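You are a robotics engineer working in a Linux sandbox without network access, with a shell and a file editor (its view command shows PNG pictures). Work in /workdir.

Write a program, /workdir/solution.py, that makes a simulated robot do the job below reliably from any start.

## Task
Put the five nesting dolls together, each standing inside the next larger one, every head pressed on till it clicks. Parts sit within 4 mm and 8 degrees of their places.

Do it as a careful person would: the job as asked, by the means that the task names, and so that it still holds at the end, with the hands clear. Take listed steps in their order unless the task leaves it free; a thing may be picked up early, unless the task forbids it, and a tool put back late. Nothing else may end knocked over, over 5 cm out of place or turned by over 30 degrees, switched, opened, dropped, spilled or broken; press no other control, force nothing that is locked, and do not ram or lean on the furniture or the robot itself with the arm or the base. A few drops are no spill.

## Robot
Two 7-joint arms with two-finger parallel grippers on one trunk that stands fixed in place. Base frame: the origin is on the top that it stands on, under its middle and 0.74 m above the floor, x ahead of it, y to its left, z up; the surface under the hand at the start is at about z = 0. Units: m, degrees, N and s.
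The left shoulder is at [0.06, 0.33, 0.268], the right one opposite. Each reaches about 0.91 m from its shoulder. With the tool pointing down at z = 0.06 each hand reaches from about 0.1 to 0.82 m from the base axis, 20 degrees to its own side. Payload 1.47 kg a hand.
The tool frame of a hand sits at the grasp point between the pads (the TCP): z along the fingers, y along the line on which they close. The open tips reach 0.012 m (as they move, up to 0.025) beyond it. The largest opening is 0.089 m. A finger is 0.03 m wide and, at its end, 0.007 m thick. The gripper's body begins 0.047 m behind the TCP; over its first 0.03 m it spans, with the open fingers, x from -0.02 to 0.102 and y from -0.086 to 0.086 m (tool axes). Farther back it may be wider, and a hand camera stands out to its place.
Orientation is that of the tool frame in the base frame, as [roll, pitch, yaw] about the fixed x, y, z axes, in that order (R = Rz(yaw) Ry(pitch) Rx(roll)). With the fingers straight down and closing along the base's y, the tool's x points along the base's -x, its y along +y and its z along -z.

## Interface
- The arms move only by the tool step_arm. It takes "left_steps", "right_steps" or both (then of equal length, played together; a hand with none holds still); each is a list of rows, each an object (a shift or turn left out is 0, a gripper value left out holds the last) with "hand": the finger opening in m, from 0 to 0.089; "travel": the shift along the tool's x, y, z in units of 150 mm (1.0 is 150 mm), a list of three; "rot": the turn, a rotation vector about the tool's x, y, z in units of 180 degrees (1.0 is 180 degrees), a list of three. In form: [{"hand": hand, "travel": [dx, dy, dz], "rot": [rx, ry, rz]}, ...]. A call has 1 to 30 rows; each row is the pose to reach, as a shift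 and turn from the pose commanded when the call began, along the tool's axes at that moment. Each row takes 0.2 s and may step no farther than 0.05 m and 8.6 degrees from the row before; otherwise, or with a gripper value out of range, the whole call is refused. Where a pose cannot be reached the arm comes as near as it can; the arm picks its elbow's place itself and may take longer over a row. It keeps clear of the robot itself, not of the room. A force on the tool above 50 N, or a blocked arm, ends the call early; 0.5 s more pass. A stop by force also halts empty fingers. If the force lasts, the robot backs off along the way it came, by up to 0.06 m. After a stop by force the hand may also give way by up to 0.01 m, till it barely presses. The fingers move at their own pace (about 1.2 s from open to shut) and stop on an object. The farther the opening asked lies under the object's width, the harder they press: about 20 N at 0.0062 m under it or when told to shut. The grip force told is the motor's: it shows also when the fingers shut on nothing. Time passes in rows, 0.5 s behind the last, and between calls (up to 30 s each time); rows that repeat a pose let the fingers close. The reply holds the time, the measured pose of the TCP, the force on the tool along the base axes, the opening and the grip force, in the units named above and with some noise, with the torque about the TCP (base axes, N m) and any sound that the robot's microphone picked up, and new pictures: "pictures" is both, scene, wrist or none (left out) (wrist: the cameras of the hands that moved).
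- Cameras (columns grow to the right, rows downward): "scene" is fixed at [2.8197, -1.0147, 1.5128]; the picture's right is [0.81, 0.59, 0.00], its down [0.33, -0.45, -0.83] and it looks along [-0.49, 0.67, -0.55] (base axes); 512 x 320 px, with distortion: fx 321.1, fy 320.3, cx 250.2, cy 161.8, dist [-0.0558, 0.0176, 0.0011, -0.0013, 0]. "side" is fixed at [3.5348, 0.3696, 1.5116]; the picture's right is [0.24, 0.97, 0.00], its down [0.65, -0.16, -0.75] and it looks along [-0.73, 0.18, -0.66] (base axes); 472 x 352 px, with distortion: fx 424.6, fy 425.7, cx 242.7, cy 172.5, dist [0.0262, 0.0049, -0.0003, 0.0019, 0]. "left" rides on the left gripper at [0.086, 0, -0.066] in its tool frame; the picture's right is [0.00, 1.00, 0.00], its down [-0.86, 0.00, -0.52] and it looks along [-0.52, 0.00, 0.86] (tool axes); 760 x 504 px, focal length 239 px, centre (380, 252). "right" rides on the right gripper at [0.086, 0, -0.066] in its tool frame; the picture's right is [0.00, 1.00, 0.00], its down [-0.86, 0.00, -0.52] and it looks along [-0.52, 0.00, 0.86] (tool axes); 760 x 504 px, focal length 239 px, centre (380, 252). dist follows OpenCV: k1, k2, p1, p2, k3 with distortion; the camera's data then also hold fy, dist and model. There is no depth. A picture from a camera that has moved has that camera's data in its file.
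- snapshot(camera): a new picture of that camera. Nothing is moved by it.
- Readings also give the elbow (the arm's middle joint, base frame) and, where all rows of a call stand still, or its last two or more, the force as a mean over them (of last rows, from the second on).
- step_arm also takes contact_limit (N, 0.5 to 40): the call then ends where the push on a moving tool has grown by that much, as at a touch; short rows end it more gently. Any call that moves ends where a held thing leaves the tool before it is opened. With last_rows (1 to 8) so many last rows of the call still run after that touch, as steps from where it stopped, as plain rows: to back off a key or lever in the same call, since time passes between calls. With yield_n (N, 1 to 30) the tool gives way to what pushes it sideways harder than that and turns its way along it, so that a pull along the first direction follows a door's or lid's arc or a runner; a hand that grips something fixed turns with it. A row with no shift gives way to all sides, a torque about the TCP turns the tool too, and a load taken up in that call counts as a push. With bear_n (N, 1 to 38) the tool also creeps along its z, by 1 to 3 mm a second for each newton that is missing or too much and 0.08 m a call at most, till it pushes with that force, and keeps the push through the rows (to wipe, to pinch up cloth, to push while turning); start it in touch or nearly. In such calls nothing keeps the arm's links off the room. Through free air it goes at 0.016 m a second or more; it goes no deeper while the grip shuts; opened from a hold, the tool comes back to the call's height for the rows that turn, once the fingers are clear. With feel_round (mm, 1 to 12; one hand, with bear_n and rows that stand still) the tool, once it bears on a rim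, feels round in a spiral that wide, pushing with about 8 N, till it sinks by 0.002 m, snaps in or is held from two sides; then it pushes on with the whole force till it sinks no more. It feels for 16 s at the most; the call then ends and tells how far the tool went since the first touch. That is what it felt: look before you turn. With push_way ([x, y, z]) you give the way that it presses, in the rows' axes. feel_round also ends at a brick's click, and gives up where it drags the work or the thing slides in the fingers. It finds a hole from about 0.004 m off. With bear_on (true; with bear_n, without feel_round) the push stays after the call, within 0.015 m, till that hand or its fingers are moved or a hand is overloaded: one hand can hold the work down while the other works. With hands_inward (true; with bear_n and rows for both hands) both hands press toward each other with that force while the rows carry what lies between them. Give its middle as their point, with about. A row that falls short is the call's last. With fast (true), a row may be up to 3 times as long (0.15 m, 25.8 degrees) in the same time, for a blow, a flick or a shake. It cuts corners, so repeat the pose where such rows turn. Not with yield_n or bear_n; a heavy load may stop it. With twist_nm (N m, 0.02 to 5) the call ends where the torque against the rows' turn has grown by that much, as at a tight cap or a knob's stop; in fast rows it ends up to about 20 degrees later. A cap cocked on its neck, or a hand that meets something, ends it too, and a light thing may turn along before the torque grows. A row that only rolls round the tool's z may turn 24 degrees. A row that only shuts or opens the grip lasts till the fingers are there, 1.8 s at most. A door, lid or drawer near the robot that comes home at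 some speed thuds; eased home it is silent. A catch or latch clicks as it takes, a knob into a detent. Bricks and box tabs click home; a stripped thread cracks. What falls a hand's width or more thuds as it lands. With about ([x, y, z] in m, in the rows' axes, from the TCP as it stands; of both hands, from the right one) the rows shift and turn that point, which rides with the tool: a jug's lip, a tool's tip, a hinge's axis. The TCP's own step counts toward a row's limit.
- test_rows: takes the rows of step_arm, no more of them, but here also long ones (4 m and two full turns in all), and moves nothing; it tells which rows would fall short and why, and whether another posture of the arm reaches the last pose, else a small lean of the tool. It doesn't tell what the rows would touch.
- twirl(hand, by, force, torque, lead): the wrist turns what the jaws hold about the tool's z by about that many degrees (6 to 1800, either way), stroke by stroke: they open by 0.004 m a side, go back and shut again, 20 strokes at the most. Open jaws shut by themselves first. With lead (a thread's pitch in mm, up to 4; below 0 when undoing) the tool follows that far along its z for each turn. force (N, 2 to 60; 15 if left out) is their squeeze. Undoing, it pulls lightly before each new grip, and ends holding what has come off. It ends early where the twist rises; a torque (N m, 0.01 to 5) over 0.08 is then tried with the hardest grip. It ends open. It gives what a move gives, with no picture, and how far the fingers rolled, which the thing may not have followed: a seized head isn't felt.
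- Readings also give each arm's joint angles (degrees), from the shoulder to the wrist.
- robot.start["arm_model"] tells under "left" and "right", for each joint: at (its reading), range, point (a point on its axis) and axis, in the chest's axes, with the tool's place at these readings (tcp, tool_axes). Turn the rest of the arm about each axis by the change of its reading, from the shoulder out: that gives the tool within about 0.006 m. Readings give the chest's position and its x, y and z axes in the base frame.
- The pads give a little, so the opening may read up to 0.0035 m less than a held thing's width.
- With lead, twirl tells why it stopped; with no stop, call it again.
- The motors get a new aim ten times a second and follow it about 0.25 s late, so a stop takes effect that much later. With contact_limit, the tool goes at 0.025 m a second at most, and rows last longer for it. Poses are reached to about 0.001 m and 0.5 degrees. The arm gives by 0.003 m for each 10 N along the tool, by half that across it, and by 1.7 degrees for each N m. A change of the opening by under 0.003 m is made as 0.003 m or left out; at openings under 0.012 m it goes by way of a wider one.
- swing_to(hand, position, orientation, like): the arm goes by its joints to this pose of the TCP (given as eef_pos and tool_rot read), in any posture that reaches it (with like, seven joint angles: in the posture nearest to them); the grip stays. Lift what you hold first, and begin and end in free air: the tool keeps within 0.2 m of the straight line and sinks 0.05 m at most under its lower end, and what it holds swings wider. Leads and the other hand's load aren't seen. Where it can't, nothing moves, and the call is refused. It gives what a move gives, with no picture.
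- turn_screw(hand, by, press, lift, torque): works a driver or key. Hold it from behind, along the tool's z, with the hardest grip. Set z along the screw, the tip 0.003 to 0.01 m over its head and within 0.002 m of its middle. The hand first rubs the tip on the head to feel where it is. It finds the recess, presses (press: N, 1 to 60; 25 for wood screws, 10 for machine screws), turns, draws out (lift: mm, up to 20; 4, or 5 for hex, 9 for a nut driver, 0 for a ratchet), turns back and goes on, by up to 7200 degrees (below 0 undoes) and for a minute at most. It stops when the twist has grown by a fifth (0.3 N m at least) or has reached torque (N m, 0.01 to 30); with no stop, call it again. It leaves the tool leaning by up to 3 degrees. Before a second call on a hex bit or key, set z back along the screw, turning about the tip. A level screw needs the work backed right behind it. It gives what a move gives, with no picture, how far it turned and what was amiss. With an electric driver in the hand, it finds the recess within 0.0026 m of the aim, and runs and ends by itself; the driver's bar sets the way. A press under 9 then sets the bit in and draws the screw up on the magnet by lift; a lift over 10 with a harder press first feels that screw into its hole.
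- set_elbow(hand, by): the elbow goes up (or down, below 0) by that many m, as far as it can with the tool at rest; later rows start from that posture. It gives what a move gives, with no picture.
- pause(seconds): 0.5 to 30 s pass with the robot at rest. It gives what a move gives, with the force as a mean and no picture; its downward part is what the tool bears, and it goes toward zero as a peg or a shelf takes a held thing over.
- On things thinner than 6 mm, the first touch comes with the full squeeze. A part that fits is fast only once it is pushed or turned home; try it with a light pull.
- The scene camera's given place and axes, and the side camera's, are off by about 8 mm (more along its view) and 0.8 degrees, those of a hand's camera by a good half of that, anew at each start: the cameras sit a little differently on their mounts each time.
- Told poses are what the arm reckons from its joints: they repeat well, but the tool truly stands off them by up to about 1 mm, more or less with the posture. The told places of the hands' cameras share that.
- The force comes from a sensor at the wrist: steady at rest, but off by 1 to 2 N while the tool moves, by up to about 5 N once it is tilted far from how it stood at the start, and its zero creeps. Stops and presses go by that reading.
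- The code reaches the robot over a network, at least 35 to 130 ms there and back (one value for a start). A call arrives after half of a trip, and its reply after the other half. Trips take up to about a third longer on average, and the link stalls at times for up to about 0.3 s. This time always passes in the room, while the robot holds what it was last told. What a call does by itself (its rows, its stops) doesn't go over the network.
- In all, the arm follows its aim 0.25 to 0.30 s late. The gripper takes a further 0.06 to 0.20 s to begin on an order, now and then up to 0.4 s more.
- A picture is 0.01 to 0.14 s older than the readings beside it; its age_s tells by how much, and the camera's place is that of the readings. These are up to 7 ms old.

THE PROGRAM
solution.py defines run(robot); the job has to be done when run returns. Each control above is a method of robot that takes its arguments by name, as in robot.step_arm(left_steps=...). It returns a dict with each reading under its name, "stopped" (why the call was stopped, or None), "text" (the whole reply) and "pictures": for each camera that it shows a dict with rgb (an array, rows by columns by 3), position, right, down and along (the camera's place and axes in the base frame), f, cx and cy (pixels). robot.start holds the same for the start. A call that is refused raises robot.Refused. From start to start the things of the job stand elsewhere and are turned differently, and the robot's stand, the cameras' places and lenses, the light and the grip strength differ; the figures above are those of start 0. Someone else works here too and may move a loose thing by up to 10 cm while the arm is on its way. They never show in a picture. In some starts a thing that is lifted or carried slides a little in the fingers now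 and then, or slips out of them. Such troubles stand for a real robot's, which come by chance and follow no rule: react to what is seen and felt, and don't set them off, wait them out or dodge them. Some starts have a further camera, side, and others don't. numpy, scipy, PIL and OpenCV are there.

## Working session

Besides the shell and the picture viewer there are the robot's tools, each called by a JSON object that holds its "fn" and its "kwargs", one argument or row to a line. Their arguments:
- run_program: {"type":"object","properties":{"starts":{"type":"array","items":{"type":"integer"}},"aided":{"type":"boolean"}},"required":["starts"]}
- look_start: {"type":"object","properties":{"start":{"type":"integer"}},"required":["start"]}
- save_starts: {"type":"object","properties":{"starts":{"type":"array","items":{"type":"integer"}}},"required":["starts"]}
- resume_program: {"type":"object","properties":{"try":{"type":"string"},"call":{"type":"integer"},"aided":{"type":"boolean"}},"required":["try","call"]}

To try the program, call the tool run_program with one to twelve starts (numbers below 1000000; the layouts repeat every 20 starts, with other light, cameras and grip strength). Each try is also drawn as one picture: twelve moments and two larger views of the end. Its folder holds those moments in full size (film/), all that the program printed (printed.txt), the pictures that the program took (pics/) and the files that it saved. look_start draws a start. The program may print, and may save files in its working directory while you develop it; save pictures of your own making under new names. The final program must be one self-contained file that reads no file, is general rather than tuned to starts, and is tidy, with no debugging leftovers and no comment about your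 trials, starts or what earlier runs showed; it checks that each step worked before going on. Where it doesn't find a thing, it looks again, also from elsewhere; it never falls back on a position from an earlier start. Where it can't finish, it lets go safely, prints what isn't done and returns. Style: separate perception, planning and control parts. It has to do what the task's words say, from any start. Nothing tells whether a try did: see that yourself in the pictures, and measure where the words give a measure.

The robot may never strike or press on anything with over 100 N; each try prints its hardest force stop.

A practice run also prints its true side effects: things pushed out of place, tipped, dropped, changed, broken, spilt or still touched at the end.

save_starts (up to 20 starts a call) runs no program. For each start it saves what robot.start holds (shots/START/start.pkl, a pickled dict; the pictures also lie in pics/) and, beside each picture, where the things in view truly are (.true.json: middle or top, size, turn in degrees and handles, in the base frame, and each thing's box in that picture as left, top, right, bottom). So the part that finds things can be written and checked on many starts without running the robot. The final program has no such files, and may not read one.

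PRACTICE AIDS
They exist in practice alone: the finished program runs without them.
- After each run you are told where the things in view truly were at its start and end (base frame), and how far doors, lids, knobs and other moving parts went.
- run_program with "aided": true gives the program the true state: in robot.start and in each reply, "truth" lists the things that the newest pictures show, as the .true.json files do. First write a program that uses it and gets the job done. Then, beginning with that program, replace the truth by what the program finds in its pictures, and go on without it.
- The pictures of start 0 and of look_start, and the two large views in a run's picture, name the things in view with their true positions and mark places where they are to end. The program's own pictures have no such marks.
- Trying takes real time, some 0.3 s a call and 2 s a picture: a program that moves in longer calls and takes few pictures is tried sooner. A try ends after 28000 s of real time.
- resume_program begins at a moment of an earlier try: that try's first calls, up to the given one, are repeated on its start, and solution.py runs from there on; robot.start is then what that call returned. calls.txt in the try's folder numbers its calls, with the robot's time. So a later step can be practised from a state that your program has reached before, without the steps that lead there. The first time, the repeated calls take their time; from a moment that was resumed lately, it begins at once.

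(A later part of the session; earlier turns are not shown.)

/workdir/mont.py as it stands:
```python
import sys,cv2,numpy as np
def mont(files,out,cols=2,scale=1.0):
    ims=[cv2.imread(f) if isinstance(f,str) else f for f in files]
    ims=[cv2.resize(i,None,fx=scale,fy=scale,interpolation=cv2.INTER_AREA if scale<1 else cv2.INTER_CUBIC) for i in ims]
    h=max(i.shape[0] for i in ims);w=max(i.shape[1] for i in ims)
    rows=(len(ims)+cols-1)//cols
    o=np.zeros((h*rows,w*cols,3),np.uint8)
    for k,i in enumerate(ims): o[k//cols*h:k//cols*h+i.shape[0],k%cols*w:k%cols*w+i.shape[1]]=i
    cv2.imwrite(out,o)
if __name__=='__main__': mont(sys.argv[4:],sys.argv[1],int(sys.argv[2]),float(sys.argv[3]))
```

{"fn": "run_program", "kwargs": {
  "starts": [100,1101,2202,3303,4404,5505,6606,7707,8808,9909]
}}

```text
start 100: the program ran to its end; ended at 456 s after 325 calls; force stops 0; side effects: none; picture: runs/018_start100/film.png
truly, at the start (base frame, m): red doll skirt middle [0.424, -0.115, 0.036], turned -128.0 degrees; blue doll skirt middle [0.515, -0.23, 0.029], turned 115.0 degrees; green doll skirt middle [0.17, 0.17, 0.017], turned -95.0 degrees; yellow doll skirt middle [0.466, 0.003, 0.014], turned 140.0 degrees; orange baby doll middle [0.323, 0.084, 0.022], turned 116.0 degrees; yellow doll head middle [0.363, -0.079, 0.021], turned 30.0 degrees; green doll head middle [0.55, -0.129, 0.027], turned 40.0 degrees; blue doll head middle [0.27, -0.007, 0.034], turned -84.0 degrees; red doll head middle [0.109, 0.052, 0.04], turned -61.0 degrees; brown work board middle [0.357, -0.081, 0.004], turned 135.0 degrees
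truly, at the end (base frame, m): red doll skirt middle [0.424, -0.114, 0.036], turned -128.0 degrees; blue doll skirt middle [0.424, -0.114, 0.033], turned 130.0 degrees; yellow doll skirt middle [0.423, -0.115, 0.032], turned 134.0 degrees; orange baby doll middle [0.423, -0.115, 0.038], turned 80.0 degrees; yellow doll head middle [0.423, -0.115, 0.053], turned 58.0 degrees; green doll head middle [0.424, -0.114, 0.064], turned 54.0 degrees; blue doll head middle [0.424, -0.114, 0.078], turned -114.0 degrees; red doll head middle [0.424, -0.114, 0.095], turned -75.0 degrees; brown work board middle [0.357, -0.081, 0.004], turned 135.0 degrees
All five dolls are nested and every head has clicked on.

start 1101: the program ran to its end; ended at 506 s after 372 calls; force stops 0; side effects: none; picture: runs/018_start1101/film.png
truly, at the start (base frame, m): red doll skirt middle [0.478, -0.033, 0.034], turned -18.0 degrees; blue doll skirt middle [0.577, -0.263, 0.029], turned -99.0 degrees; green doll skirt middle [0.289, 0.123, 0.024], turned -47.0 degrees; yellow doll skirt middle [0.406, -0.156, 0.02], turned -158.0 degrees; orange baby doll middle [0.528, -0.103, 0.022], turned -112.0 degrees; yellow doll head middle [0.642, -0.195, 0.018], turned -135.0 degrees; green doll head middle [0.477, -0.202, 0.027], turned -155.0 degrees; blue doll head middle [0.293, -0.047, 0.034], turned -87.0 degrees; red doll head middle [0.133, 0.096, 0.036], turned 53.0 degrees; brown work board middle [0.392, -0.117, 0.004], turned 135.0 degrees
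truly, at the end (base frame, m): red doll skirt middle [0.445, -0.064, 0.036], turned -14.0 degrees; blue doll skirt middle [0.445, -0.064, 0.033], turned -68.0 degrees; green doll skirt middle [0.445, -0.064, 0.032], turned -75.0 degrees; yellow doll skirt middle [0.445, -0.063, 0.032], turned -156.0 degrees; orange baby doll middle [0.445, -0.063, 0.038], turned -106.0 degrees; yellow doll head middle [0.445, -0.063, 0.053], turned -118.0 degrees; green doll head middle [0.445, -0.064, 0.064], turned -133.0 degrees; blue doll head middle [0.445, -0.064, 0.078], turned -103.0 degrees; red doll head middle [0.445, -0.064, 0.095], turned 10.0 degrees; brown work board middle [0.392, -0.117, 0.004], turned 135.0 degrees
All five dolls are nested and every head has clicked on.

start 2202: the program ran to its end; ended at 443 s after 301 calls; force stops 0; side effects: none; picture: runs/018_start2202/film.png
truly, at the start (base frame, m): red doll skirt middle [0.365, -0.115, 0.036], turned 8.0 degrees; blue doll skirt middle [0.431, -0.228, 0.029], turned -135.0 degrees; green doll skirt middle [0.134, -0.014, 0.024], turned 111.0 degrees; yellow doll skirt middle [0.265, 0.003, 0.02], turned 35.0 degrees; orange baby doll middle [0.274, -0.085, 0.022], turned 129.0 degrees; yellow doll head middle [0.416, -0.063, 0.021], turned 64.0 degrees; green doll head middle [0.557, -0.219, 0.027], turned -147.0 degrees; blue doll head middle [0.228, -0.048, 0.034], turned 65.0 degrees; red doll head middle [0.277, 0.11, 0.04], turned 61.0 degrees; brown work board middle [0.322, -0.117, 0.004], turned 135.0 degrees
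truly, at the end (base frame, m): red doll skirt middle [0.365, -0.114, 0.036], turned 8.0 degrees; blue doll skirt middle [0.365, -0.113, 0.033], turned -119.0 degrees; green doll skirt middle [0.365, -0.112, 0.032], turned 127.0 degrees; yellow doll skirt middle [0.365, -0.112, 0.032], turned 6.0 degrees; orange baby doll middle [0.365, -0.113, 0.038], turned 110.0 degrees; yellow doll head middle [0.365, -0.112, 0.053], turned 65.0 degrees; green doll head middle [0.365, -0.112, 0.064], turned -132.0 degrees; blue doll head middle [0.365, -0.113, 0.078], turned 36.0 degrees; red doll head middle [0.365, -0.114, 0.095], turned 33.0 degrees; brown work board middle [0.322, -0.117, 0.004], turned 135.0 degrees
All five dolls are nested and every head has clicked on.

start 3303: the program ran to its end; ended at 532 s after 364 calls; force stops 0; side effects: none; picture: runs/018_start3303/film.png
truly, at the start (base frame, m): red doll skirt middle [0.337, -0.015, 0.036], turned -67.0 degrees; blue doll skirt middle [0.413, -0.168, 0.029], turned -114.0 degrees; green doll skirt middle [0.093, 0.14, 0.017], turned 91.0 degrees; yellow doll skirt middle [0.33, 0.114, 0.016], turned 85.0 degrees; orange baby doll middle [0.38, -0.061, 0.022], turned 130.0 degrees; yellow doll head middle [0.36, -0.129, 0.021], turned 41.0 degrees; green doll head middle [0.505, -0.062, 0.025], turned -49.0 degrees; blue doll head middle [0.242, 0.086, 0.034], turned -90.0 degrees; red doll head middle [0.138, 0.053, 0.043], turned 120.0 degrees; brown work board middle [0.322, -0.046, 0.004], turned 135.0 degrees
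truly, at the end (base frame, m): red doll skirt middle [0.337, -0.015, 0.036], turned -67.0 degrees; blue doll skirt middle [0.337, -0.015, 0.033], turned -99.0 degrees; green doll skirt middle [0.337, -0.015, 0.032], turned 76.0 degrees; yellow doll skirt middle [0.337, -0.016, 0.032], turned 76.0 degrees; orange baby doll middle [0.336, -0.016, 0.038], turned -133.0 degrees; yellow doll head middle [0.337, -0.016, 0.053], turned 102.0 degrees; green doll head middle [0.337, -0.015, 0.064], turned -32.0 degrees; blue doll head middle [0.337, -0.015, 0.078], turned -89.0 degrees; red doll head middle [0.337, -0.015, 0.095], turned 120.0 degrees; brown work board middle [0.322, -0.046, 0.004], turned 135.0 degrees
Looking again: things have moved round the yellow skirt.
Looking again: the blue head slipped out of the fingers.
All five dolls are nested and every head has clicked on.

start 4404: the program ran to its end; ended at 563 s after 380 calls; force stops 0; side effects: none; picture: runs/018_start4404/film.png
truly, at the start (base frame, m): red doll skirt middle [0.321, 0.013, 0.036], turned 79.0 degrees; blue doll skirt middle [0.491, -0.301, 0.029], turned 135.0 degrees; green doll skirt middle [0.348, 0.216, 0.017], turned 155.0 degrees; yellow doll skirt middle [0.467, -0.146, 0.02], turned -77.0 degrees; orange baby doll middle [0.383, -0.045, 0.022], turned 169.0 degrees; yellow doll head middle [0.594, -0.28, 0.019], turned 22.0 degrees; green doll head middle [0.592, -0.151, 0.026], turned 133.0 degrees; blue doll head middle [0.279, -0.074, 0.034], turned 145.0 degrees; red doll head middle [0.119, 0.006, 0.036], turned 145.0 degrees; brown work board middle [0.392, -0.117, 0.004], turned 135.0 degrees
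truly, at the end (base frame, m): red doll skirt middle [0.321, 0.013, 0.036], turned 79.0 degrees; blue doll skirt middle [0.321, 0.012, 0.033], turned -166.0 degrees; green doll skirt middle [0.321, 0.012, 0.032], turned 154.0 degrees; yellow doll skirt middle [0.321, 0.012, 0.032], turned -48.0 degrees; orange baby doll middle [0.321, 0.012, 0.038], turned -160.0 degrees; yellow doll head middle [0.321, 0.012, 0.053], turned 76.0 degrees; green doll head middle [0.321, 0.012, 0.064], turned 164.0 degrees; blue doll head middle [0.321, 0.012, 0.078], turned 172.0 degrees; red doll head middle [0.321, 0.013, 0.095], turned 175.0 degrees; brown work board middle [0.392, -0.117, 0.004], turned 135.0 degrees
Looking again: the orange doll slipped out of the fingers.
Looking again: the blue head slipped out of the fingers.
All five dolls are nested and every head has clicked on.

start 5505: the program ran to its end; ended at 436 s after 303 calls; force stops 0; side effects: none; picture: runs/018_start5505/film.png
truly, at the start (base frame, m): red doll skirt middle [0.349, -0.006, 0.036], turned -115.0 degrees; blue doll skirt middle [0.194, -0.067, 0.029], turned 45.0 degrees; green doll skirt middle [0.657, 0.176, 0.017], turned -10.0 degrees; yellow doll skirt middle [0.292, -0.052, 0.02], turned -179.0 degrees; orange baby doll middle [0.425, -0.035, 0.022], turned 126.0 degrees; yellow doll head middle [0.41, 0.1, 0.021], turned 179.0 degrees; green doll head middle [0.275, -0.232, 0.023], turned 20.0 degrees; blue doll head middle [0.468, 0.066, 0.034], turned -152.0 degrees; red doll head middle [0.525, 0.139, 0.043], turned 4.0 degrees; brown work board middle [0.378, 0.032, 0.004], turned 45.0 degrees
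truly, at the end (base frame, m): red doll skirt middle [0.348, -0.006, 0.036], turned -115.0 degrees; blue doll skirt middle [0.348, -0.006, 0.033], turned 75.0 degrees; green doll skirt middle [0.348, -0.006, 0.032], turned -41.0 degrees; green doll head middle [0.348, -0.006, 0.064], turned 40.0 degrees; blue doll head middle [0.348, -0.006, 0.078], turned -167.0 degrees; red doll head middle [0.348, -0.006, 0.095], turned -30.0 degrees; brown work board middle [0.378, 0.032, 0.004], turned 45.0 degrees
All five dolls are nested and every head has clicked on.

start 6606: the program ran to its end; ended at 552 s after 399 calls; force stops 0; side effects: none; picture: runs/018_start6606/film.png
truly, at the start (base frame, m): red doll skirt middle [0.412, -0.1, 0.036], turned 7.0 degrees; blue doll skirt middle [0.456, -0.336, 0.029], turned 135.0 degrees; green doll skirt middle [0.259, 0.071, 0.024], turned 171.0 degrees; yellow doll skirt middle [0.601, -0.204, 0.014], turned -40.0 degrees; orange baby doll middle [0.286, -0.016, 0.022], turned -39.0 degrees; yellow doll head middle [0.552, -0.287, 0.021], turned 119.0 degrees; green doll head middle [0.329, 0.021, 0.027], turned 121.0 degrees; blue doll head middle [0.244, -0.11, 0.034], turned 145.0 degrees; red doll head middle [0.13, 0.011, 0.039], turned -127.0 degrees; brown work board middle [0.357, -0.152, 0.004], turned 135.0 degrees
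truly, at the end (base frame, m): red doll skirt middle [0.413, -0.1, 0.036], turned 7.0 degrees; blue doll skirt middle [0.413, -0.099, 0.033], turned 167.0 degrees; green doll skirt middle [0.412, -0.1, 0.032], turned 142.0 degrees; yellow doll skirt middle [0.411, -0.099, 0.032], turned -44.0 degrees; orange baby doll middle [0.411, -0.1, 0.038], turned -50.0 degrees; yellow doll head middle [0.411, -0.099, 0.053], turned 150.0 degrees; green doll head middle [0.412, -0.1, 0.064], turned 93.0 degrees; blue doll head middle [0.413, -0.099, 0.078], turned 135.0 degrees; red doll head middle [0.413, -0.1, 0.095], turned -112.0 degrees; brown work board middle [0.357, -0.152, 0.004], turned 135.0 degrees
Looking again: things have moved round the orange doll.
Looking again: the orange doll slipped out of the fingers.
All five dolls are nested and every head has clicked on.

start 7707: the program ran to its end; ended at 536 s after 383 calls; force stops 0; side effects: none; picture: runs/018_start7707/film.png
truly, at the start (base frame, m): red doll skirt middle [0.316, 0.049, 0.036], turned -17.0 degrees; blue doll skirt middle [0.395, -0.15, 0.029], turned 32.0 degrees; green doll skirt middle [0.202, 0.224, 0.024], turned -100.0 degrees; yellow doll skirt middle [0.261, -0.004, 0.02], turned -156.0 degrees; orange baby doll middle [0.302, 0.174, 0.009], turned 138.0 degrees; yellow doll head middle [0.439, -0.033, 0.021], turned -133.0 degrees; green doll head middle [0.339, -0.095, 0.027], turned 10.0 degrees; blue doll head middle [0.198, 0.076, 0.034], turned 67.0 degrees; red doll head middle [0.06, 0.191, 0.036], turned -126.0 degrees; brown work board middle [0.286, -0.011, 0.004], turned 135.0 degrees
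truly, at the end (base frame, m): red doll skirt middle [0.316, 0.049, 0.036], turned -13.0 degrees; blue doll skirt middle [0.316, 0.049, 0.033], turned 65.0 degrees; green doll skirt middle [0.315, 0.05, 0.032], turned -113.0 degrees; yellow doll skirt middle [0.315, 0.051, 0.032], turned -154.0 degrees; orange baby doll middle [0.315, 0.05, 0.038], turned -85.0 degrees; yellow doll head middle [0.315, 0.051, 0.053], turned -115.0 degrees; green doll head middle [0.315, 0.05, 0.064], turned 27.0 degrees; blue doll head middle [0.316, 0.049, 0.078], turned 54.0 degrees; red doll head middle [0.316, 0.049, 0.095], turned 163.0 degrees; brown work board middle [0.286, -0.011, 0.004], turned 135.0 degrees
All five dolls are nested and every head has clicked on.

start 8808: the program ran to its end; ended at 443 s after 310 calls; force stops 0; side effects: none; picture: runs/018_start8808/film.png
truly, at the start (base frame, m): red doll skirt middle [0.43, -0.113, 0.036], turned 50.0 degrees; blue doll skirt middle [0.58, -0.193, 0.029], turned -81.0 degrees; green doll skirt middle [0.186, 0.111, 0.017], turned 107.0 degrees; yellow doll skirt middle [0.491, -0.198, 0.02], turned 112.0 degrees; orange baby doll middle [0.314, -0.003, 0.022], turned -89.0 degrees; yellow doll head middle [0.573, -0.301, 0.019], turned 6.0 degrees; green doll head middle [0.534, -0.244, 0.027], turned -133.0 degrees; blue doll head middle [0.386, 0.059, 0.033], turned -47.0 degrees; red doll head middle [0.329, 0.118, 0.041], turned 48.0 degrees; brown work board middle [0.392, -0.117, 0.004], turned 135.0 degrees
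truly, at the end (base frame, m): red doll skirt middle [0.43, -0.113, 0.036], turned 50.0 degrees; blue doll skirt middle [0.431, -0.113, 0.033], turned -66.0 degrees; green doll skirt middle [0.43, -0.112, 0.032], turned 61.0 degrees; yellow doll skirt middle [0.43, -0.113, 0.032], turned 126.0 degrees; orange baby doll middle [0.43, -0.113, 0.038], turned -105.0 degrees; yellow doll head middle [0.43, -0.113, 0.053], turned 45.0 degrees; green doll head middle [0.43, -0.112, 0.064], turned -105.0 degrees; blue doll head middle [0.431, -0.113, 0.078], turned -66.0 degrees; red doll head middle [0.43, -0.113, 0.095], turned 15.0 degrees; brown work board middle [0.392, -0.117, 0.004], turned 135.0 degrees
All five dolls are nested and every head has clicked on.

start 9909: the program ran to its end; ended at 509 s after 336 calls; force stops 0; side effects: none; picture: runs/018_start9909/film.png
truly, at the start (base frame, m): red doll skirt middle [0.499, 0.036, 0.036], turned 158.0 degrees; blue doll skirt middle [0.194, -0.067, 0.029], turned 45.0 degrees; green doll skirt middle [0.677, 0.194, 0.017], turned -31.0 degrees; yellow doll skirt middle [0.379, -0.048, 0.02], turned 3.0 degrees; orange baby doll middle [0.343, -0.081, 0.022], turned 97.0 degrees; yellow doll head middle [0.407, -0.129, 0.011], turned 30.0 degrees; green doll head middle [0.203, -0.168, 0.024], turned 145.0 degrees; blue doll head middle [0.431, 0.086, 0.034], turned 62.0 degrees; red doll head middle [0.549, 0.13, 0.043], turned 145.0 degrees; brown work board middle [0.378, 0.032, 0.004], turned 45.0 degrees
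truly, at the end (base frame, m): red doll skirt middle [0.499, 0.036, 0.036], turned 158.0 degrees; blue doll skirt middle [0.5, 0.036, 0.033], turned 90.0 degrees; green doll head middle [0.501, 0.036, 0.064], turned -150.0 degrees; blue doll head middle [0.5, 0.036, 0.078], turned 62.0 degrees; red doll head middle [0.499, 0.036, 0.095], turned 136.0 degrees; brown work board middle [0.378, 0.032, 0.004], turned 45.0 degrees
All five dolls are nested and every head has clicked on.
```

View /workdir/runs/018_start9909/film.png

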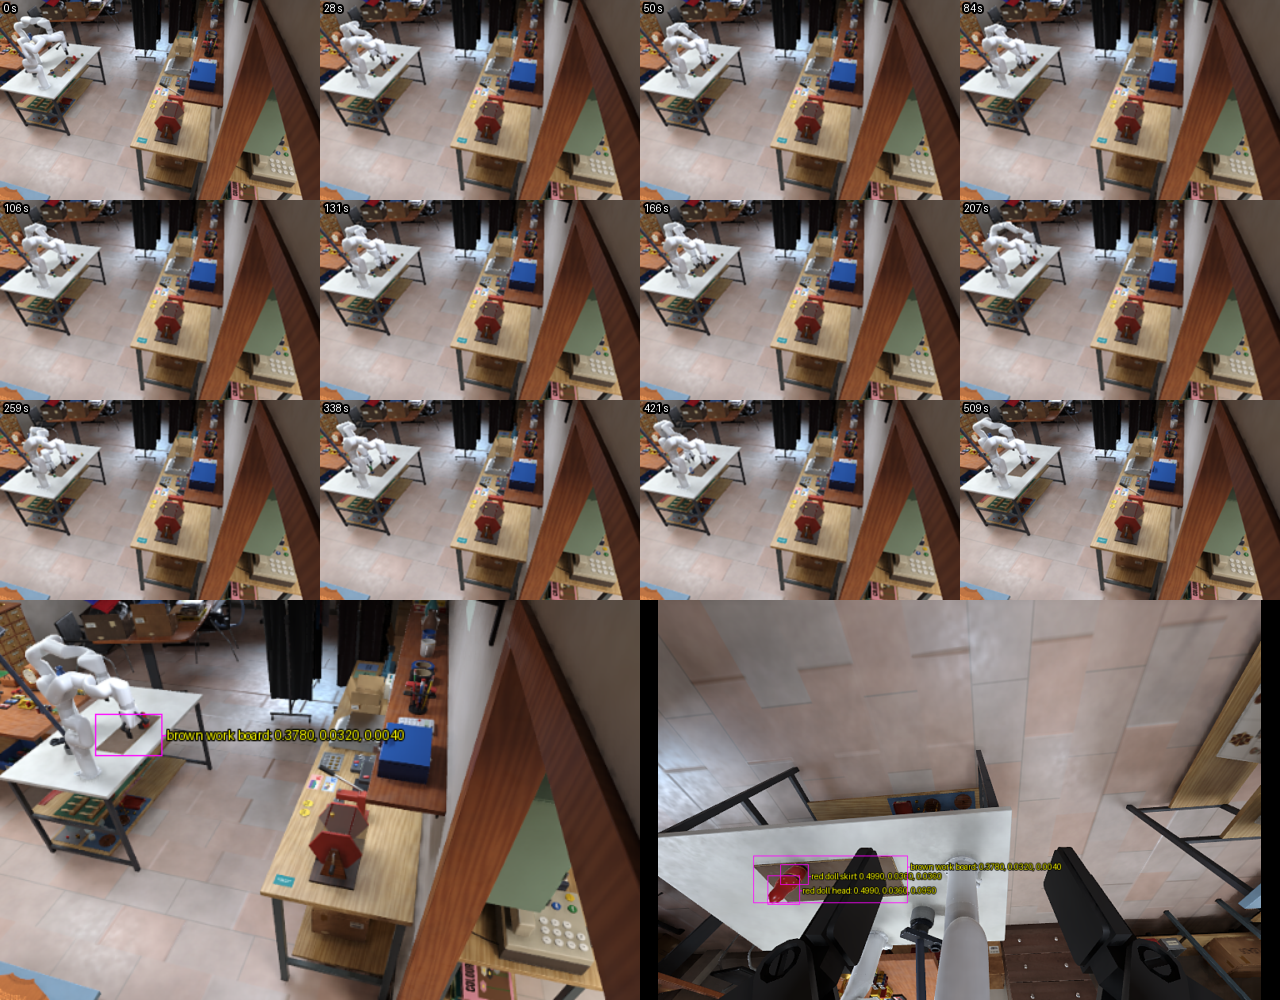

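```bash
cd /workdir; ls runs/018_start9909; ls runs/018_start9909/pics | head -12; ls runs/018_start9909/pics | wc -l; sed -n '58,64p' runs/018_start9909/calls.txt | cut -c1-260; grep -c snap runs/018_*/calls.txt
```

```text
calls.txt
film
film.png
pics
printed.txt
solution.py
000_left.json
000_left.png
000_right.json
000_right.png
000_scene.json
000_scene.png
000_side.json
000_side.png
008_left.json
008_left.png
011_left.json
011_left.png
156
58 105.6 s step_arm
59 106.5 s step_arm
60 107.7 s step_arm
61 109.8 s step_arm
62 111.7 s step_arm
63 113.4 s step_arm
64 114.5 s step_arm
runs/018_start100/calls.txt:0
runs/018_start1101/calls.txt:0
runs/018_start2202/calls.txt:0
runs/018_start3303/calls.txt:0
runs/018_start4404/calls.txt:0
runs/018_start5505/calls.txt:0
runs/018_start6606/calls.txt:0
runs/018_start7707/calls.txt:0
runs/018_start8808/calls.txt:0
runs/018_start9909/calls.txt:0
```

```bash
cd /workdir && cat runs/018_start9909/pics/011_left.json | head -c 400; cat > /tmp/c.py <<'EOF'
import sys,glob,json,cv2,numpy as np
sys.path.insert(0,'/workdir'); sys.path.insert(0,'/workdir/dev')
from mont import mont
ims=[]
for run in sys.argv[1:]:
    fs=sorted(f for f in glob.glob(f'/workdir/runs/{run}/pics/*.png') if '/000_' not in f)[9:57]
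    for f in fs:
        im=cv2.resize(cv2.imread(f)[50:330,240:520],(118,118),interpolation=cv2.INTER_AREA)
        cv2.putText(im,f.split('/')[-1][:3],(2,12),0,.4,(0,255,255),1); ims.append(im)
mont(ims,'/workdir/v/a.png',16)
EOF
./py /tmp/c.py 018_start100 018_start5505 018_start9909
```

```text
{"position": [0.58, 0.0684, 0.2936], "right": [-0.696, -0.7179, -0.0015], "down": [-0.6132, 0.5935, 0.5213], "along": [-0.3734, 0.3637, -0.8534], "f": 239.1, "cx": 380.0, "cy": 252.0, "age_s": 0.101}
```

View /workdir/v/a.png

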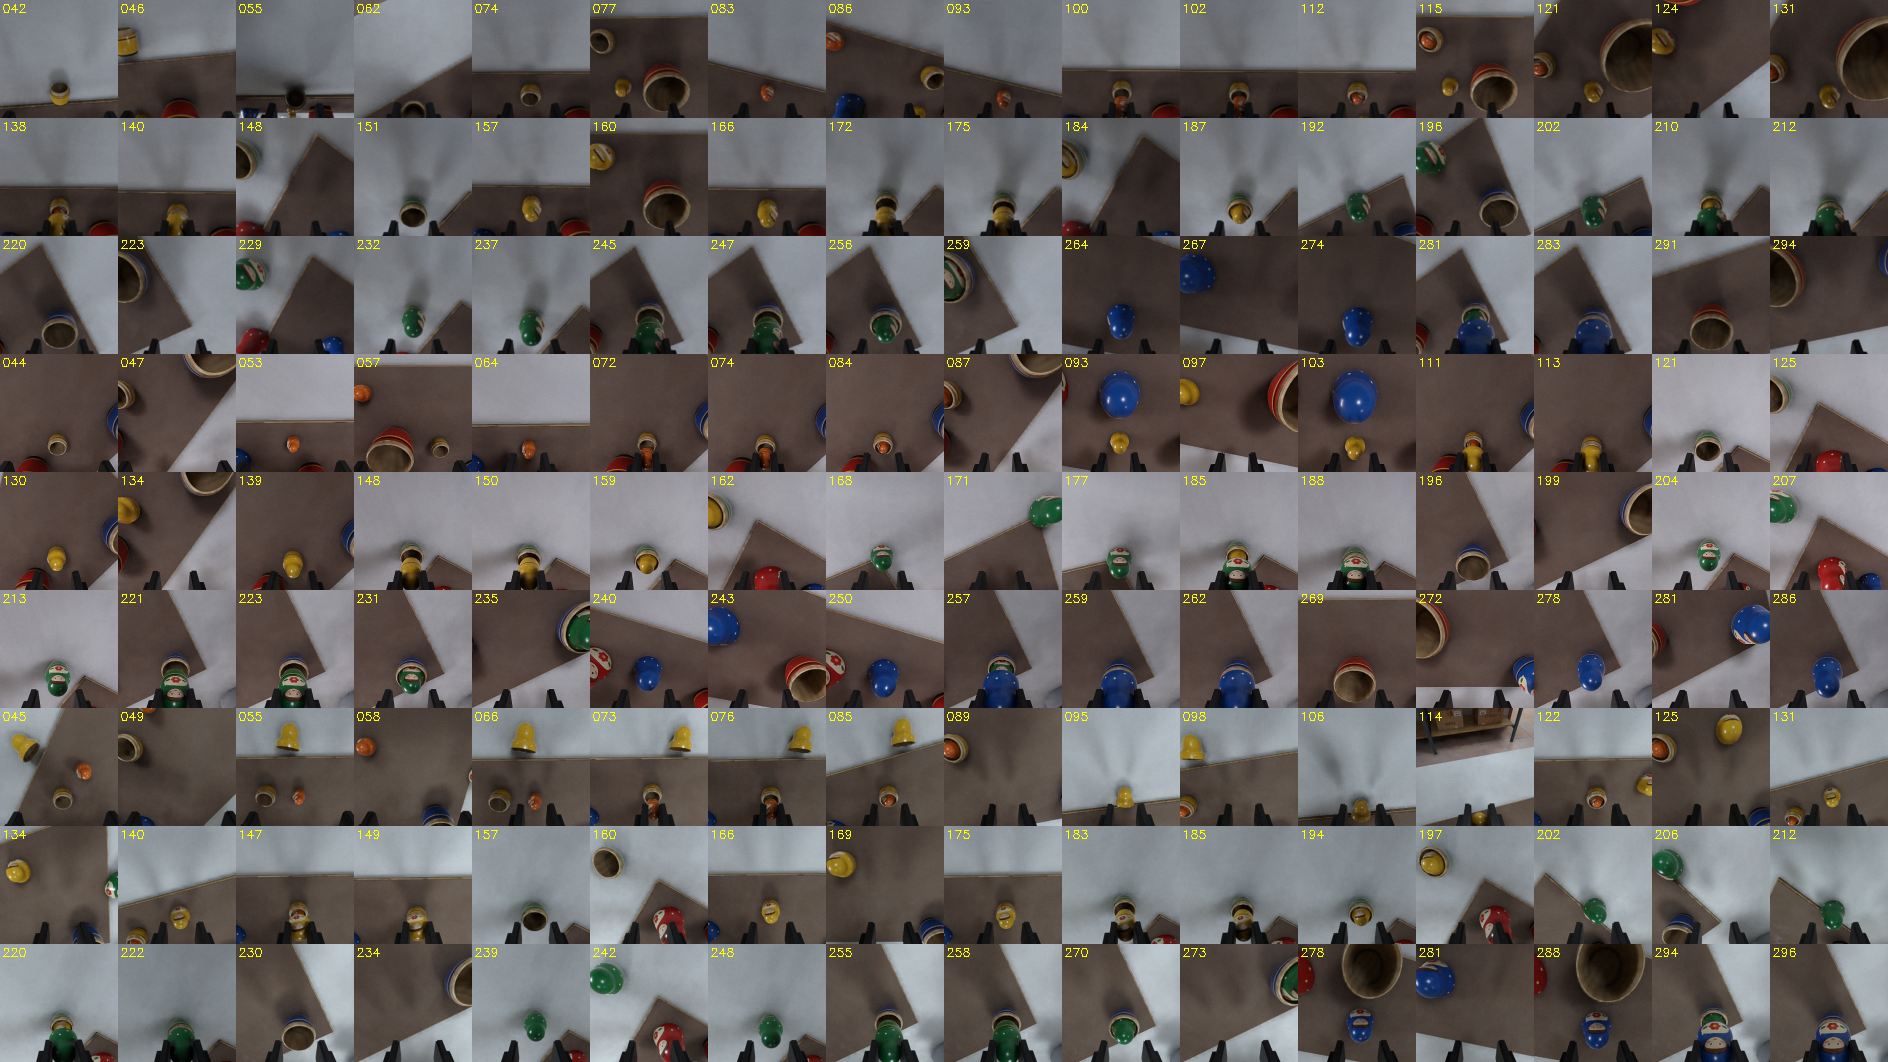

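{"fn": "run_program", "kwargs": {
  "starts": [10010,21111,32212,43313,54414,65515,76616,87717,98818,109919]
}}

```text
start 10010: the program ran to its end; ended at 506 s after 331 calls; force stops 0; side effects: none; picture: runs/019_start10010/film.png
truly, at the start (base frame, m): red doll skirt middle [0.352, 0.004, 0.036], turned 27.0 degrees; blue doll skirt middle [0.226, -0.088, 0.029], turned 106.0 degrees; green doll skirt middle [0.575, 0.245, 0.017], turned 168.0 degrees; yellow doll skirt middle [0.339, -0.136, 0.02], turned 107.0 degrees; orange baby doll middle [0.37, -0.098, 0.022], turned -63.0 degrees; yellow doll head middle [0.485, -0.028, 0.019], turned -127.0 degrees; green doll head middle [0.294, -0.057, 0.027], turned 134.0 degrees; blue doll head middle [0.429, 0.115, 0.034], turned 65.0 degrees; red doll head middle [0.667, 0.085, 0.036], turned -153.0 degrees; brown work board middle [0.378, 0.032, 0.004], turned 45.0 degrees
truly, at the end (base frame, m): red doll skirt middle [0.353, 0.003, 0.036], turned 31.0 degrees; blue doll skirt middle [0.353, 0.002, 0.033], turned 142.0 degrees; blue doll head middle [0.353, 0.002, 0.078], turned 56.0 degrees; red doll head middle [0.353, 0.003, 0.095], turned 180.0 degrees; brown work board middle [0.378, 0.032, 0.004], turned 45.0 degrees
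All five dolls are nested and every head has clicked on.

start 21111: the program ran to its end; ended at 476 s after 345 calls; force stops 0; side effects: none; picture: runs/019_start21111/film.png
truly, at the start (base frame, m): red doll skirt middle [0.499, -0.024, 0.033], turned 65.0 degrees; blue doll skirt middle [0.301, -0.018, 0.029], turned -130.0 degrees; green doll skirt middle [0.577, 0.181, 0.024], turned -150.0 degrees; yellow doll skirt middle [0.386, -0.102, 0.02], turned 120.0 degrees; orange baby doll middle [0.443, 0.029, 0.022], turned -173.0 degrees; yellow doll head middle [0.395, -0.033, 0.021], turned -142.0 degrees; green doll head middle [0.289, -0.189, 0.027], turned 165.0 degrees; blue doll head middle [0.421, 0.145, 0.034], turned 55.0 degrees; red doll head middle [0.616, 0.067, 0.039], turned -101.0 degrees; brown work board middle [0.378, 0.032, 0.004], turned 45.0 degrees
truly, at the end (base frame, m): red doll skirt middle [0.46, 0.01, 0.036], turned 66.0 degrees; blue doll skirt middle [0.46, 0.01, 0.033], turned -115.0 degrees; green doll head middle [0.46, 0.01, 0.064], turned -179.0 degrees; blue doll head middle [0.46, 0.01, 0.078], turned 40.0 degrees; red doll head middle [0.46, 0.01, 0.095], turned -121.0 degrees; brown work board middle [0.378, 0.032, 0.004], turned 45.0 degrees
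All five dolls are nested and every head has clicked on.

start 32212: the program ran to its end; ended at 488 s after 356 calls; force stops 0; side effects: none; picture: runs/019_start32212/film.png
truly, at the start (base frame, m): red doll skirt middle [0.263, 0.006, 0.036], turned -20.0 degrees; blue doll skirt middle [0.354, -0.074, 0.029], turned -23.0 degrees; yellow doll skirt middle [0.206, 0.109, 0.02], turned 128.0 degrees; orange baby doll middle [0.269, 0.146, 0.022], turned -113.0 degrees; yellow doll head middle [0.47, -0.041, 0.021], turned -32.0 degrees; green doll head middle [0.551, -0.114, 0.023], turned -85.0 degrees; blue doll head middle [0.328, 0.078, 0.034], turned -129.0 degrees; red doll head middle [0.209, 0.25, 0.039], turned -138.0 degrees; brown work board middle [0.286, -0.011, 0.004], turned 135.0 degrees
truly, at the end (base frame, m): red doll skirt middle [0.263, 0.006, 0.036], turned -21.0 degrees; blue doll skirt middle [0.263, 0.005, 0.033], turned -9.0 degrees; orange baby doll middle [0.262, 0.006, 0.038], turned -124.0 degrees; yellow doll head middle [0.262, 0.006, 0.053], turned -17.0 degrees; green doll head middle [0.262, 0.005, 0.064], turned -49.0 degrees; blue doll head middle [0.263, 0.005, 0.078], turned -130.0 degrees; red doll head middle [0.263, 0.006, 0.095], turned -160.0 degrees; brown work board middle [0.286, -0.011, 0.004], turned 135.0 degrees
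Looking again: things have moved round the red head.
All five dolls are nested and every head has clicked on.

start 43313: the program ran to its end; ended at 484 s after 327 calls; force stops 0; side effects: none; picture: runs/019_start43313/film.png
truly, at the start (base frame, m): red doll skirt middle [0.403, -0.092, 0.036], turned 171.0 degrees; blue doll skirt middle [0.491, -0.301, 0.029], turned 135.0 degrees; green doll skirt middle [0.285, 0.15, 0.021], turned -10.0 degrees; yellow doll skirt middle [0.549, -0.161, 0.02], turned 23.0 degrees; orange baby doll middle [0.477, -0.143, 0.022], turned -136.0 degrees; yellow doll head middle [0.44, -0.207, 0.021], turned -128.0 degrees; green doll head middle [0.553, -0.252, 0.027], turned -29.0 degrees; blue doll head middle [0.373, 0.049, 0.034], turned -60.0 degrees; red doll head middle [0.249, 0.035, 0.043], turned 107.0 degrees; brown work board middle [0.392, -0.117, 0.004], turned 135.0 degrees
truly, at the end (base frame, m): red doll skirt middle [0.403, -0.092, 0.036], turned 171.0 degrees; blue doll skirt middle [0.404, -0.092, 0.033], turned 165.0 degrees; green doll skirt middle [0.403, -0.092, 0.032], turned -45.0 degrees; yellow doll skirt middle [0.402, -0.093, 0.032], turned 38.0 degrees; orange baby doll middle [0.402, -0.093, 0.038], turned -135.0 degrees; yellow doll head middle [0.402, -0.093, 0.053], turned -113.0 degrees; green doll head middle [0.403, -0.092, 0.064], turned -15.0 degrees; blue doll head middle [0.404, -0.092, 0.078], turned -75.0 degrees; red doll head middle [0.403, -0.092, 0.095], turned 76.0 degrees; brown work board middle [0.392, -0.117, 0.004], turned 135.0 degrees
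All five dolls are nested and every head has clicked on.

start 54414: the program ran to its end; ended at 479 s after 347 calls; force stops 0; side effects: none; picture: runs/019_start54414/film.png
truly, at the start (base frame, m): red doll skirt middle [0.323, -0.056, 0.036], turned -142.0 degrees; blue doll skirt middle [0.458, -0.012, 0.027], turned 160.0 degrees; green doll skirt middle [0.283, 0.159, 0.022], turned 146.0 degrees; yellow doll skirt middle [0.487, -0.079, 0.02], turned 171.0 degrees; orange baby doll middle [0.258, -0.005, 0.022], turned 54.0 degrees; yellow doll head middle [0.596, -0.212, 0.018], turned 129.0 degrees; green doll head middle [0.534, -0.187, 0.027], turned 160.0 degrees; blue doll head middle [0.469, -0.153, 0.034], turned 38.0 degrees; red doll head middle [0.247, 0.069, 0.043], turned -33.0 degrees; brown work board middle [0.357, -0.081, 0.004], turned 135.0 degrees
truly, at the end (base frame, m): red doll skirt middle [0.325, -0.055, 0.036], turned -140.0 degrees; blue doll skirt middle [0.325, -0.054, 0.033], turned 169.0 degrees; green doll skirt middle [0.325, -0.054, 0.032], turned 139.0 degrees; yellow doll skirt middle [0.325, -0.054, 0.032], turned -167.0 degrees; orange baby doll middle [0.325, -0.055, 0.038], turned 41.0 degrees; yellow doll head middle [0.325, -0.054, 0.053], turned 177.0 degrees; green doll head middle [0.325, -0.054, 0.064], turned -164.0 degrees; blue doll head middle [0.325, -0.054, 0.078], turned 60.0 degrees; red doll head middle [0.325, -0.055, 0.095], turned -48.0 degrees; brown work board middle [0.357, -0.081, 0.004], turned 135.0 degrees
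All five dolls are nested and every head has clicked on.

start 65515: the program ran to its end; ended at 495 s after 348 calls; force stops 0; side effects: none; picture: runs/019_start65515/film.png
truly, at the start (base frame, m): red doll skirt middle [0.4, -0.091, 0.036], turned 42.0 degrees; blue doll skirt middle [0.308, -0.069, 0.029], turned 171.0 degrees; green doll skirt middle [0.484, 0.246, 0.024], turned 161.0 degrees; yellow doll skirt middle [0.17, -0.129, 0.016], turned 36.0 degrees; orange baby doll middle [0.415, 0.012, 0.022], turned -87.0 degrees; yellow doll head middle [0.417, 0.092, 0.021], turned 11.0 degrees; green doll head middle [0.318, -0.194, 0.026], turned 64.0 degrees; blue doll head middle [0.465, 0.149, 0.034], turned -92.0 degrees; red doll head middle [0.657, 0.168, 0.036], turned -104.0 degrees; brown work board middle [0.378, 0.032, 0.004], turned 45.0 degrees
truly, at the end (base frame, m): red doll skirt middle [0.393, -0.058, 0.036], turned 42.0 degrees; blue doll skirt middle [0.393, -0.059, 0.033], turned -175.0 degrees; green doll skirt middle [0.393, -0.059, 0.032], turned 130.0 degrees; yellow doll skirt middle [0.393, -0.058, 0.032], turned 80.0 degrees; orange baby doll middle [0.392, -0.058, 0.038], turned -90.0 degrees; yellow doll head middle [0.393, -0.058, 0.053], turned -4.0 degrees; green doll head middle [0.393, -0.059, 0.064], turned 81.0 degrees; blue doll head middle [0.393, -0.059, 0.078], turned -107.0 degrees; red doll head middle [0.393, -0.058, 0.095], turned -134.0 degrees; brown work board middle [0.378, 0.032, 0.004], turned 45.0 degrees
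All five dolls are nested and every head has clicked on.

start 76616: the program ran to its end; ended at 466 s after 330 calls; force stops 0; side effects: none; picture: runs/019_start76616/film.png
truly, at the start (base frame, m): red doll skirt middle [0.206, -0.083, 0.036], turned 141.0 degrees; blue doll skirt middle [0.453, -0.357, 0.027], turned 27.0 degrees; yellow doll skirt middle [0.327, -0.209, 0.02], turned 142.0 degrees; orange baby doll middle [0.37, -0.12, 0.022], turned -5.0 degrees; yellow doll head middle [0.39, -0.238, 0.021], turned 41.0 degrees; green doll head middle [0.47, -0.243, 0.027], turned -27.0 degrees; blue doll head middle [0.274, 0.006, 0.034], turned 28.0 degrees; red doll head middle [0.11, -0.011, 0.043], turned -119.0 degrees; brown work board middle [0.286, -0.152, 0.004], turned 135.0 degrees
truly, at the end (base frame, m): red doll skirt middle [0.206, -0.082, 0.036], turned 141.0 degrees; blue doll skirt middle [0.207, -0.082, 0.033], turned 101.0 degrees; orange baby doll middle [0.206, -0.083, 0.038], turned 20.0 degrees; yellow doll head middle [0.206, -0.083, 0.053], turned 85.0 degrees; green doll head middle [0.206, -0.083, 0.064], turned 15.0 degrees; blue doll head middle [0.207, -0.082, 0.078], turned 27.0 degrees; red doll head middle [0.206, -0.082, 0.095], turned -58.0 degrees; brown work board middle [0.286, -0.152, 0.004], turned 135.0 degrees
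All five dolls are nested and every head has clicked on.

start 87717: the program ran to its end; ended at 568 s after 413 calls; force stops 0; side effects: none; picture: runs/019_start87717/film.png
truly, at the start (base frame, m): red doll skirt middle [0.322, -0.054, 0.036], turned 175.0 degrees; blue doll skirt middle [0.136, -0.174, 0.029], turned 148.0 degrees; green doll skirt middle [0.471, 0.21, 0.017], turned 99.0 degrees; yellow doll skirt middle [0.255, -0.131, 0.02], turned -140.0 degrees; orange baby doll middle [0.364, -0.119, 0.022], turned 10.0 degrees; yellow doll head middle [0.172, -0.275, 0.017], turned -87.0 degrees; green doll head middle [0.274, -0.196, 0.027], turned -168.0 degrees; blue doll head middle [0.442, 0.039, 0.034], turned 171.0 degrees; red doll head middle [0.555, 0.014, 0.039], turned -112.0 degrees; brown work board middle [0.308, -0.039, 0.004], turned 45.0 degrees
truly, at the end (base frame, m): red doll skirt middle [0.371, -0.029, 0.036], turned 77.0 degrees; blue doll skirt middle [0.372, -0.03, 0.033], turned 162.0 degrees; green doll skirt middle [0.373, -0.03, 0.032], turned 68.0 degrees; yellow doll skirt middle [0.373, -0.028, 0.032], turned -126.0 degrees; orange baby doll middle [0.373, -0.028, 0.038], turned 29.0 degrees; yellow doll head middle [0.373, -0.028, 0.053], turned -123.0 degrees; green doll head middle [0.373, -0.03, 0.064], turned -142.0 degrees; blue doll head middle [0.372, -0.03, 0.078], turned 151.0 degrees; red doll head middle [0.371, -0.029, 0.095], turned -122.0 degrees; brown work board middle [0.308, -0.039, 0.004], turned 45.0 degrees
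Looking again: the red skirt isn't ready for the blue doll.
All five dolls are nested and every head has clicked on.

start 98818: the program ran to its end; ended at 634 s after 453 calls; force stops 0; side effects: none; picture: runs/019_start98818/film.png
truly, at the start (base frame, m): red doll skirt middle [0.393, -0.095, 0.036], turned 78.0 degrees; blue doll skirt middle [0.565, -0.313, 0.027], turned 39.0 degrees; green doll skirt middle [0.321, 0.106, 0.024], turned 144.0 degrees; yellow doll skirt middle [0.496, -0.243, 0.02], turned -90.0 degrees; orange baby doll middle [0.444, 0.005, 0.015], turned -124.0 degrees; yellow doll head middle [0.451, -0.188, 0.021], turned -65.0 degrees; green doll head middle [0.494, -0.079, 0.027], turned -133.0 degrees; blue doll head middle [0.32, 0.01, 0.034], turned -27.0 degrees; red doll head middle [0.209, -0.018, 0.043], turned 120.0 degrees; brown work board middle [0.392, -0.117, 0.004], turned 135.0 degrees
truly, at the end (base frame, m): red doll skirt middle [0.393, -0.095, 0.036], turned 78.0 degrees; blue doll skirt middle [0.394, -0.095, 0.033], turned 73.0 degrees; green doll skirt middle [0.394, -0.095, 0.032], turned 113.0 degrees; yellow doll skirt middle [0.393, -0.096, 0.032], turned -75.0 degrees; orange baby doll middle [0.393, -0.095, 0.038], turned -85.0 degrees; yellow doll head middle [0.393, -0.096, 0.053], turned -46.0 degrees; green doll head middle [0.394, -0.095, 0.064], turned -135.0 degrees; blue doll head middle [0.394, -0.095, 0.078], turned -57.0 degrees; red doll head middle [0.393, -0.095, 0.095], turned 90.0 degrees; brown work board middle [0.392, -0.117, 0.004], turned 135.0 degrees
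Looking again: the orange doll slipped out of the fingers.
All five dolls are nested and every head has clicked on.

start 109919: the program ran to its end; ended at 477 s after 348 calls; force stops 0; side effects: none; picture: runs/019_start109919/film.png
truly, at the start (base frame, m): red doll skirt middle [0.289, 0.096, 0.036], turned 154.0 degrees; blue doll skirt middle [0.555, -0.128, 0.029], turned -87.0 degrees; yellow doll skirt middle [0.525, -0.23, 0.02], turned 2.0 degrees; orange baby doll middle [0.402, -0.115, 0.022], turned -50.0 degrees; yellow doll head middle [0.58, -0.209, 0.021], turned 148.0 degrees; green doll head middle [0.298, -0.013, 0.027], turned -113.0 degrees; blue doll head middle [0.397, -0.018, 0.034], turned -73.0 degrees; red doll head middle [0.198, 0.066, 0.043], turned 130.0 degrees; brown work board middle [0.357, -0.081, 0.004], turned 135.0 degrees
truly, at the end (base frame, m): red doll skirt middle [0.289, 0.097, 0.036], turned 153.0 degrees; blue doll skirt middle [0.289, 0.096, 0.033], turned -43.0 degrees; yellow doll skirt middle [0.289, 0.096, 0.032], turned 48.0 degrees; orange baby doll middle [0.288, 0.096, 0.038], turned -14.0 degrees; yellow doll head middle [0.288, 0.096, 0.053], turned -166.0 degrees; green doll head middle [0.289, 0.096, 0.064], turned -112.0 degrees; blue doll head middle [0.289, 0.096, 0.078], turned -60.0 degrees; red doll head middle [0.289, 0.097, 0.095], turned 114.0 degrees; brown work board middle [0.357, -0.081, 0.004], turned 135.0 degrees
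All five dolls are nested and every head has clicked on.
```

```bash
cd /workdir && ./py /tmp/c.py 019_start10010 019_start21111 && cat > /tmp/d.py <<'EOF'
import sys,glob,cv2
sys.path.insert(0,'/workdir'); sys.path.insert(0,'/workdir/dev')
from mont import mont
ims=[]
for spec in sys.argv[2:]:
    run,a,b=spec.split(':')
    for f in sorted(glob.glob(f'/workdir/runs/{run}/pics/*.png')):
        n=int(f.split('/')[-1][:3])
        if int(a)<=n<=int(b):
            im=cv2.resize(cv2.imread(f)[:400,80:680],(300,200),interpolation=cv2.INTER_AREA)
            cv2.putText(im,f'{run[9:]} {n}',(2,14),0,.5,(0,255,255),1); ims.append(im)
mont(ims,sys.argv[1],6)
EOF
./py /tmp/d.py v/b.png 019_start87717:272:375
```

```text
(no output)
```

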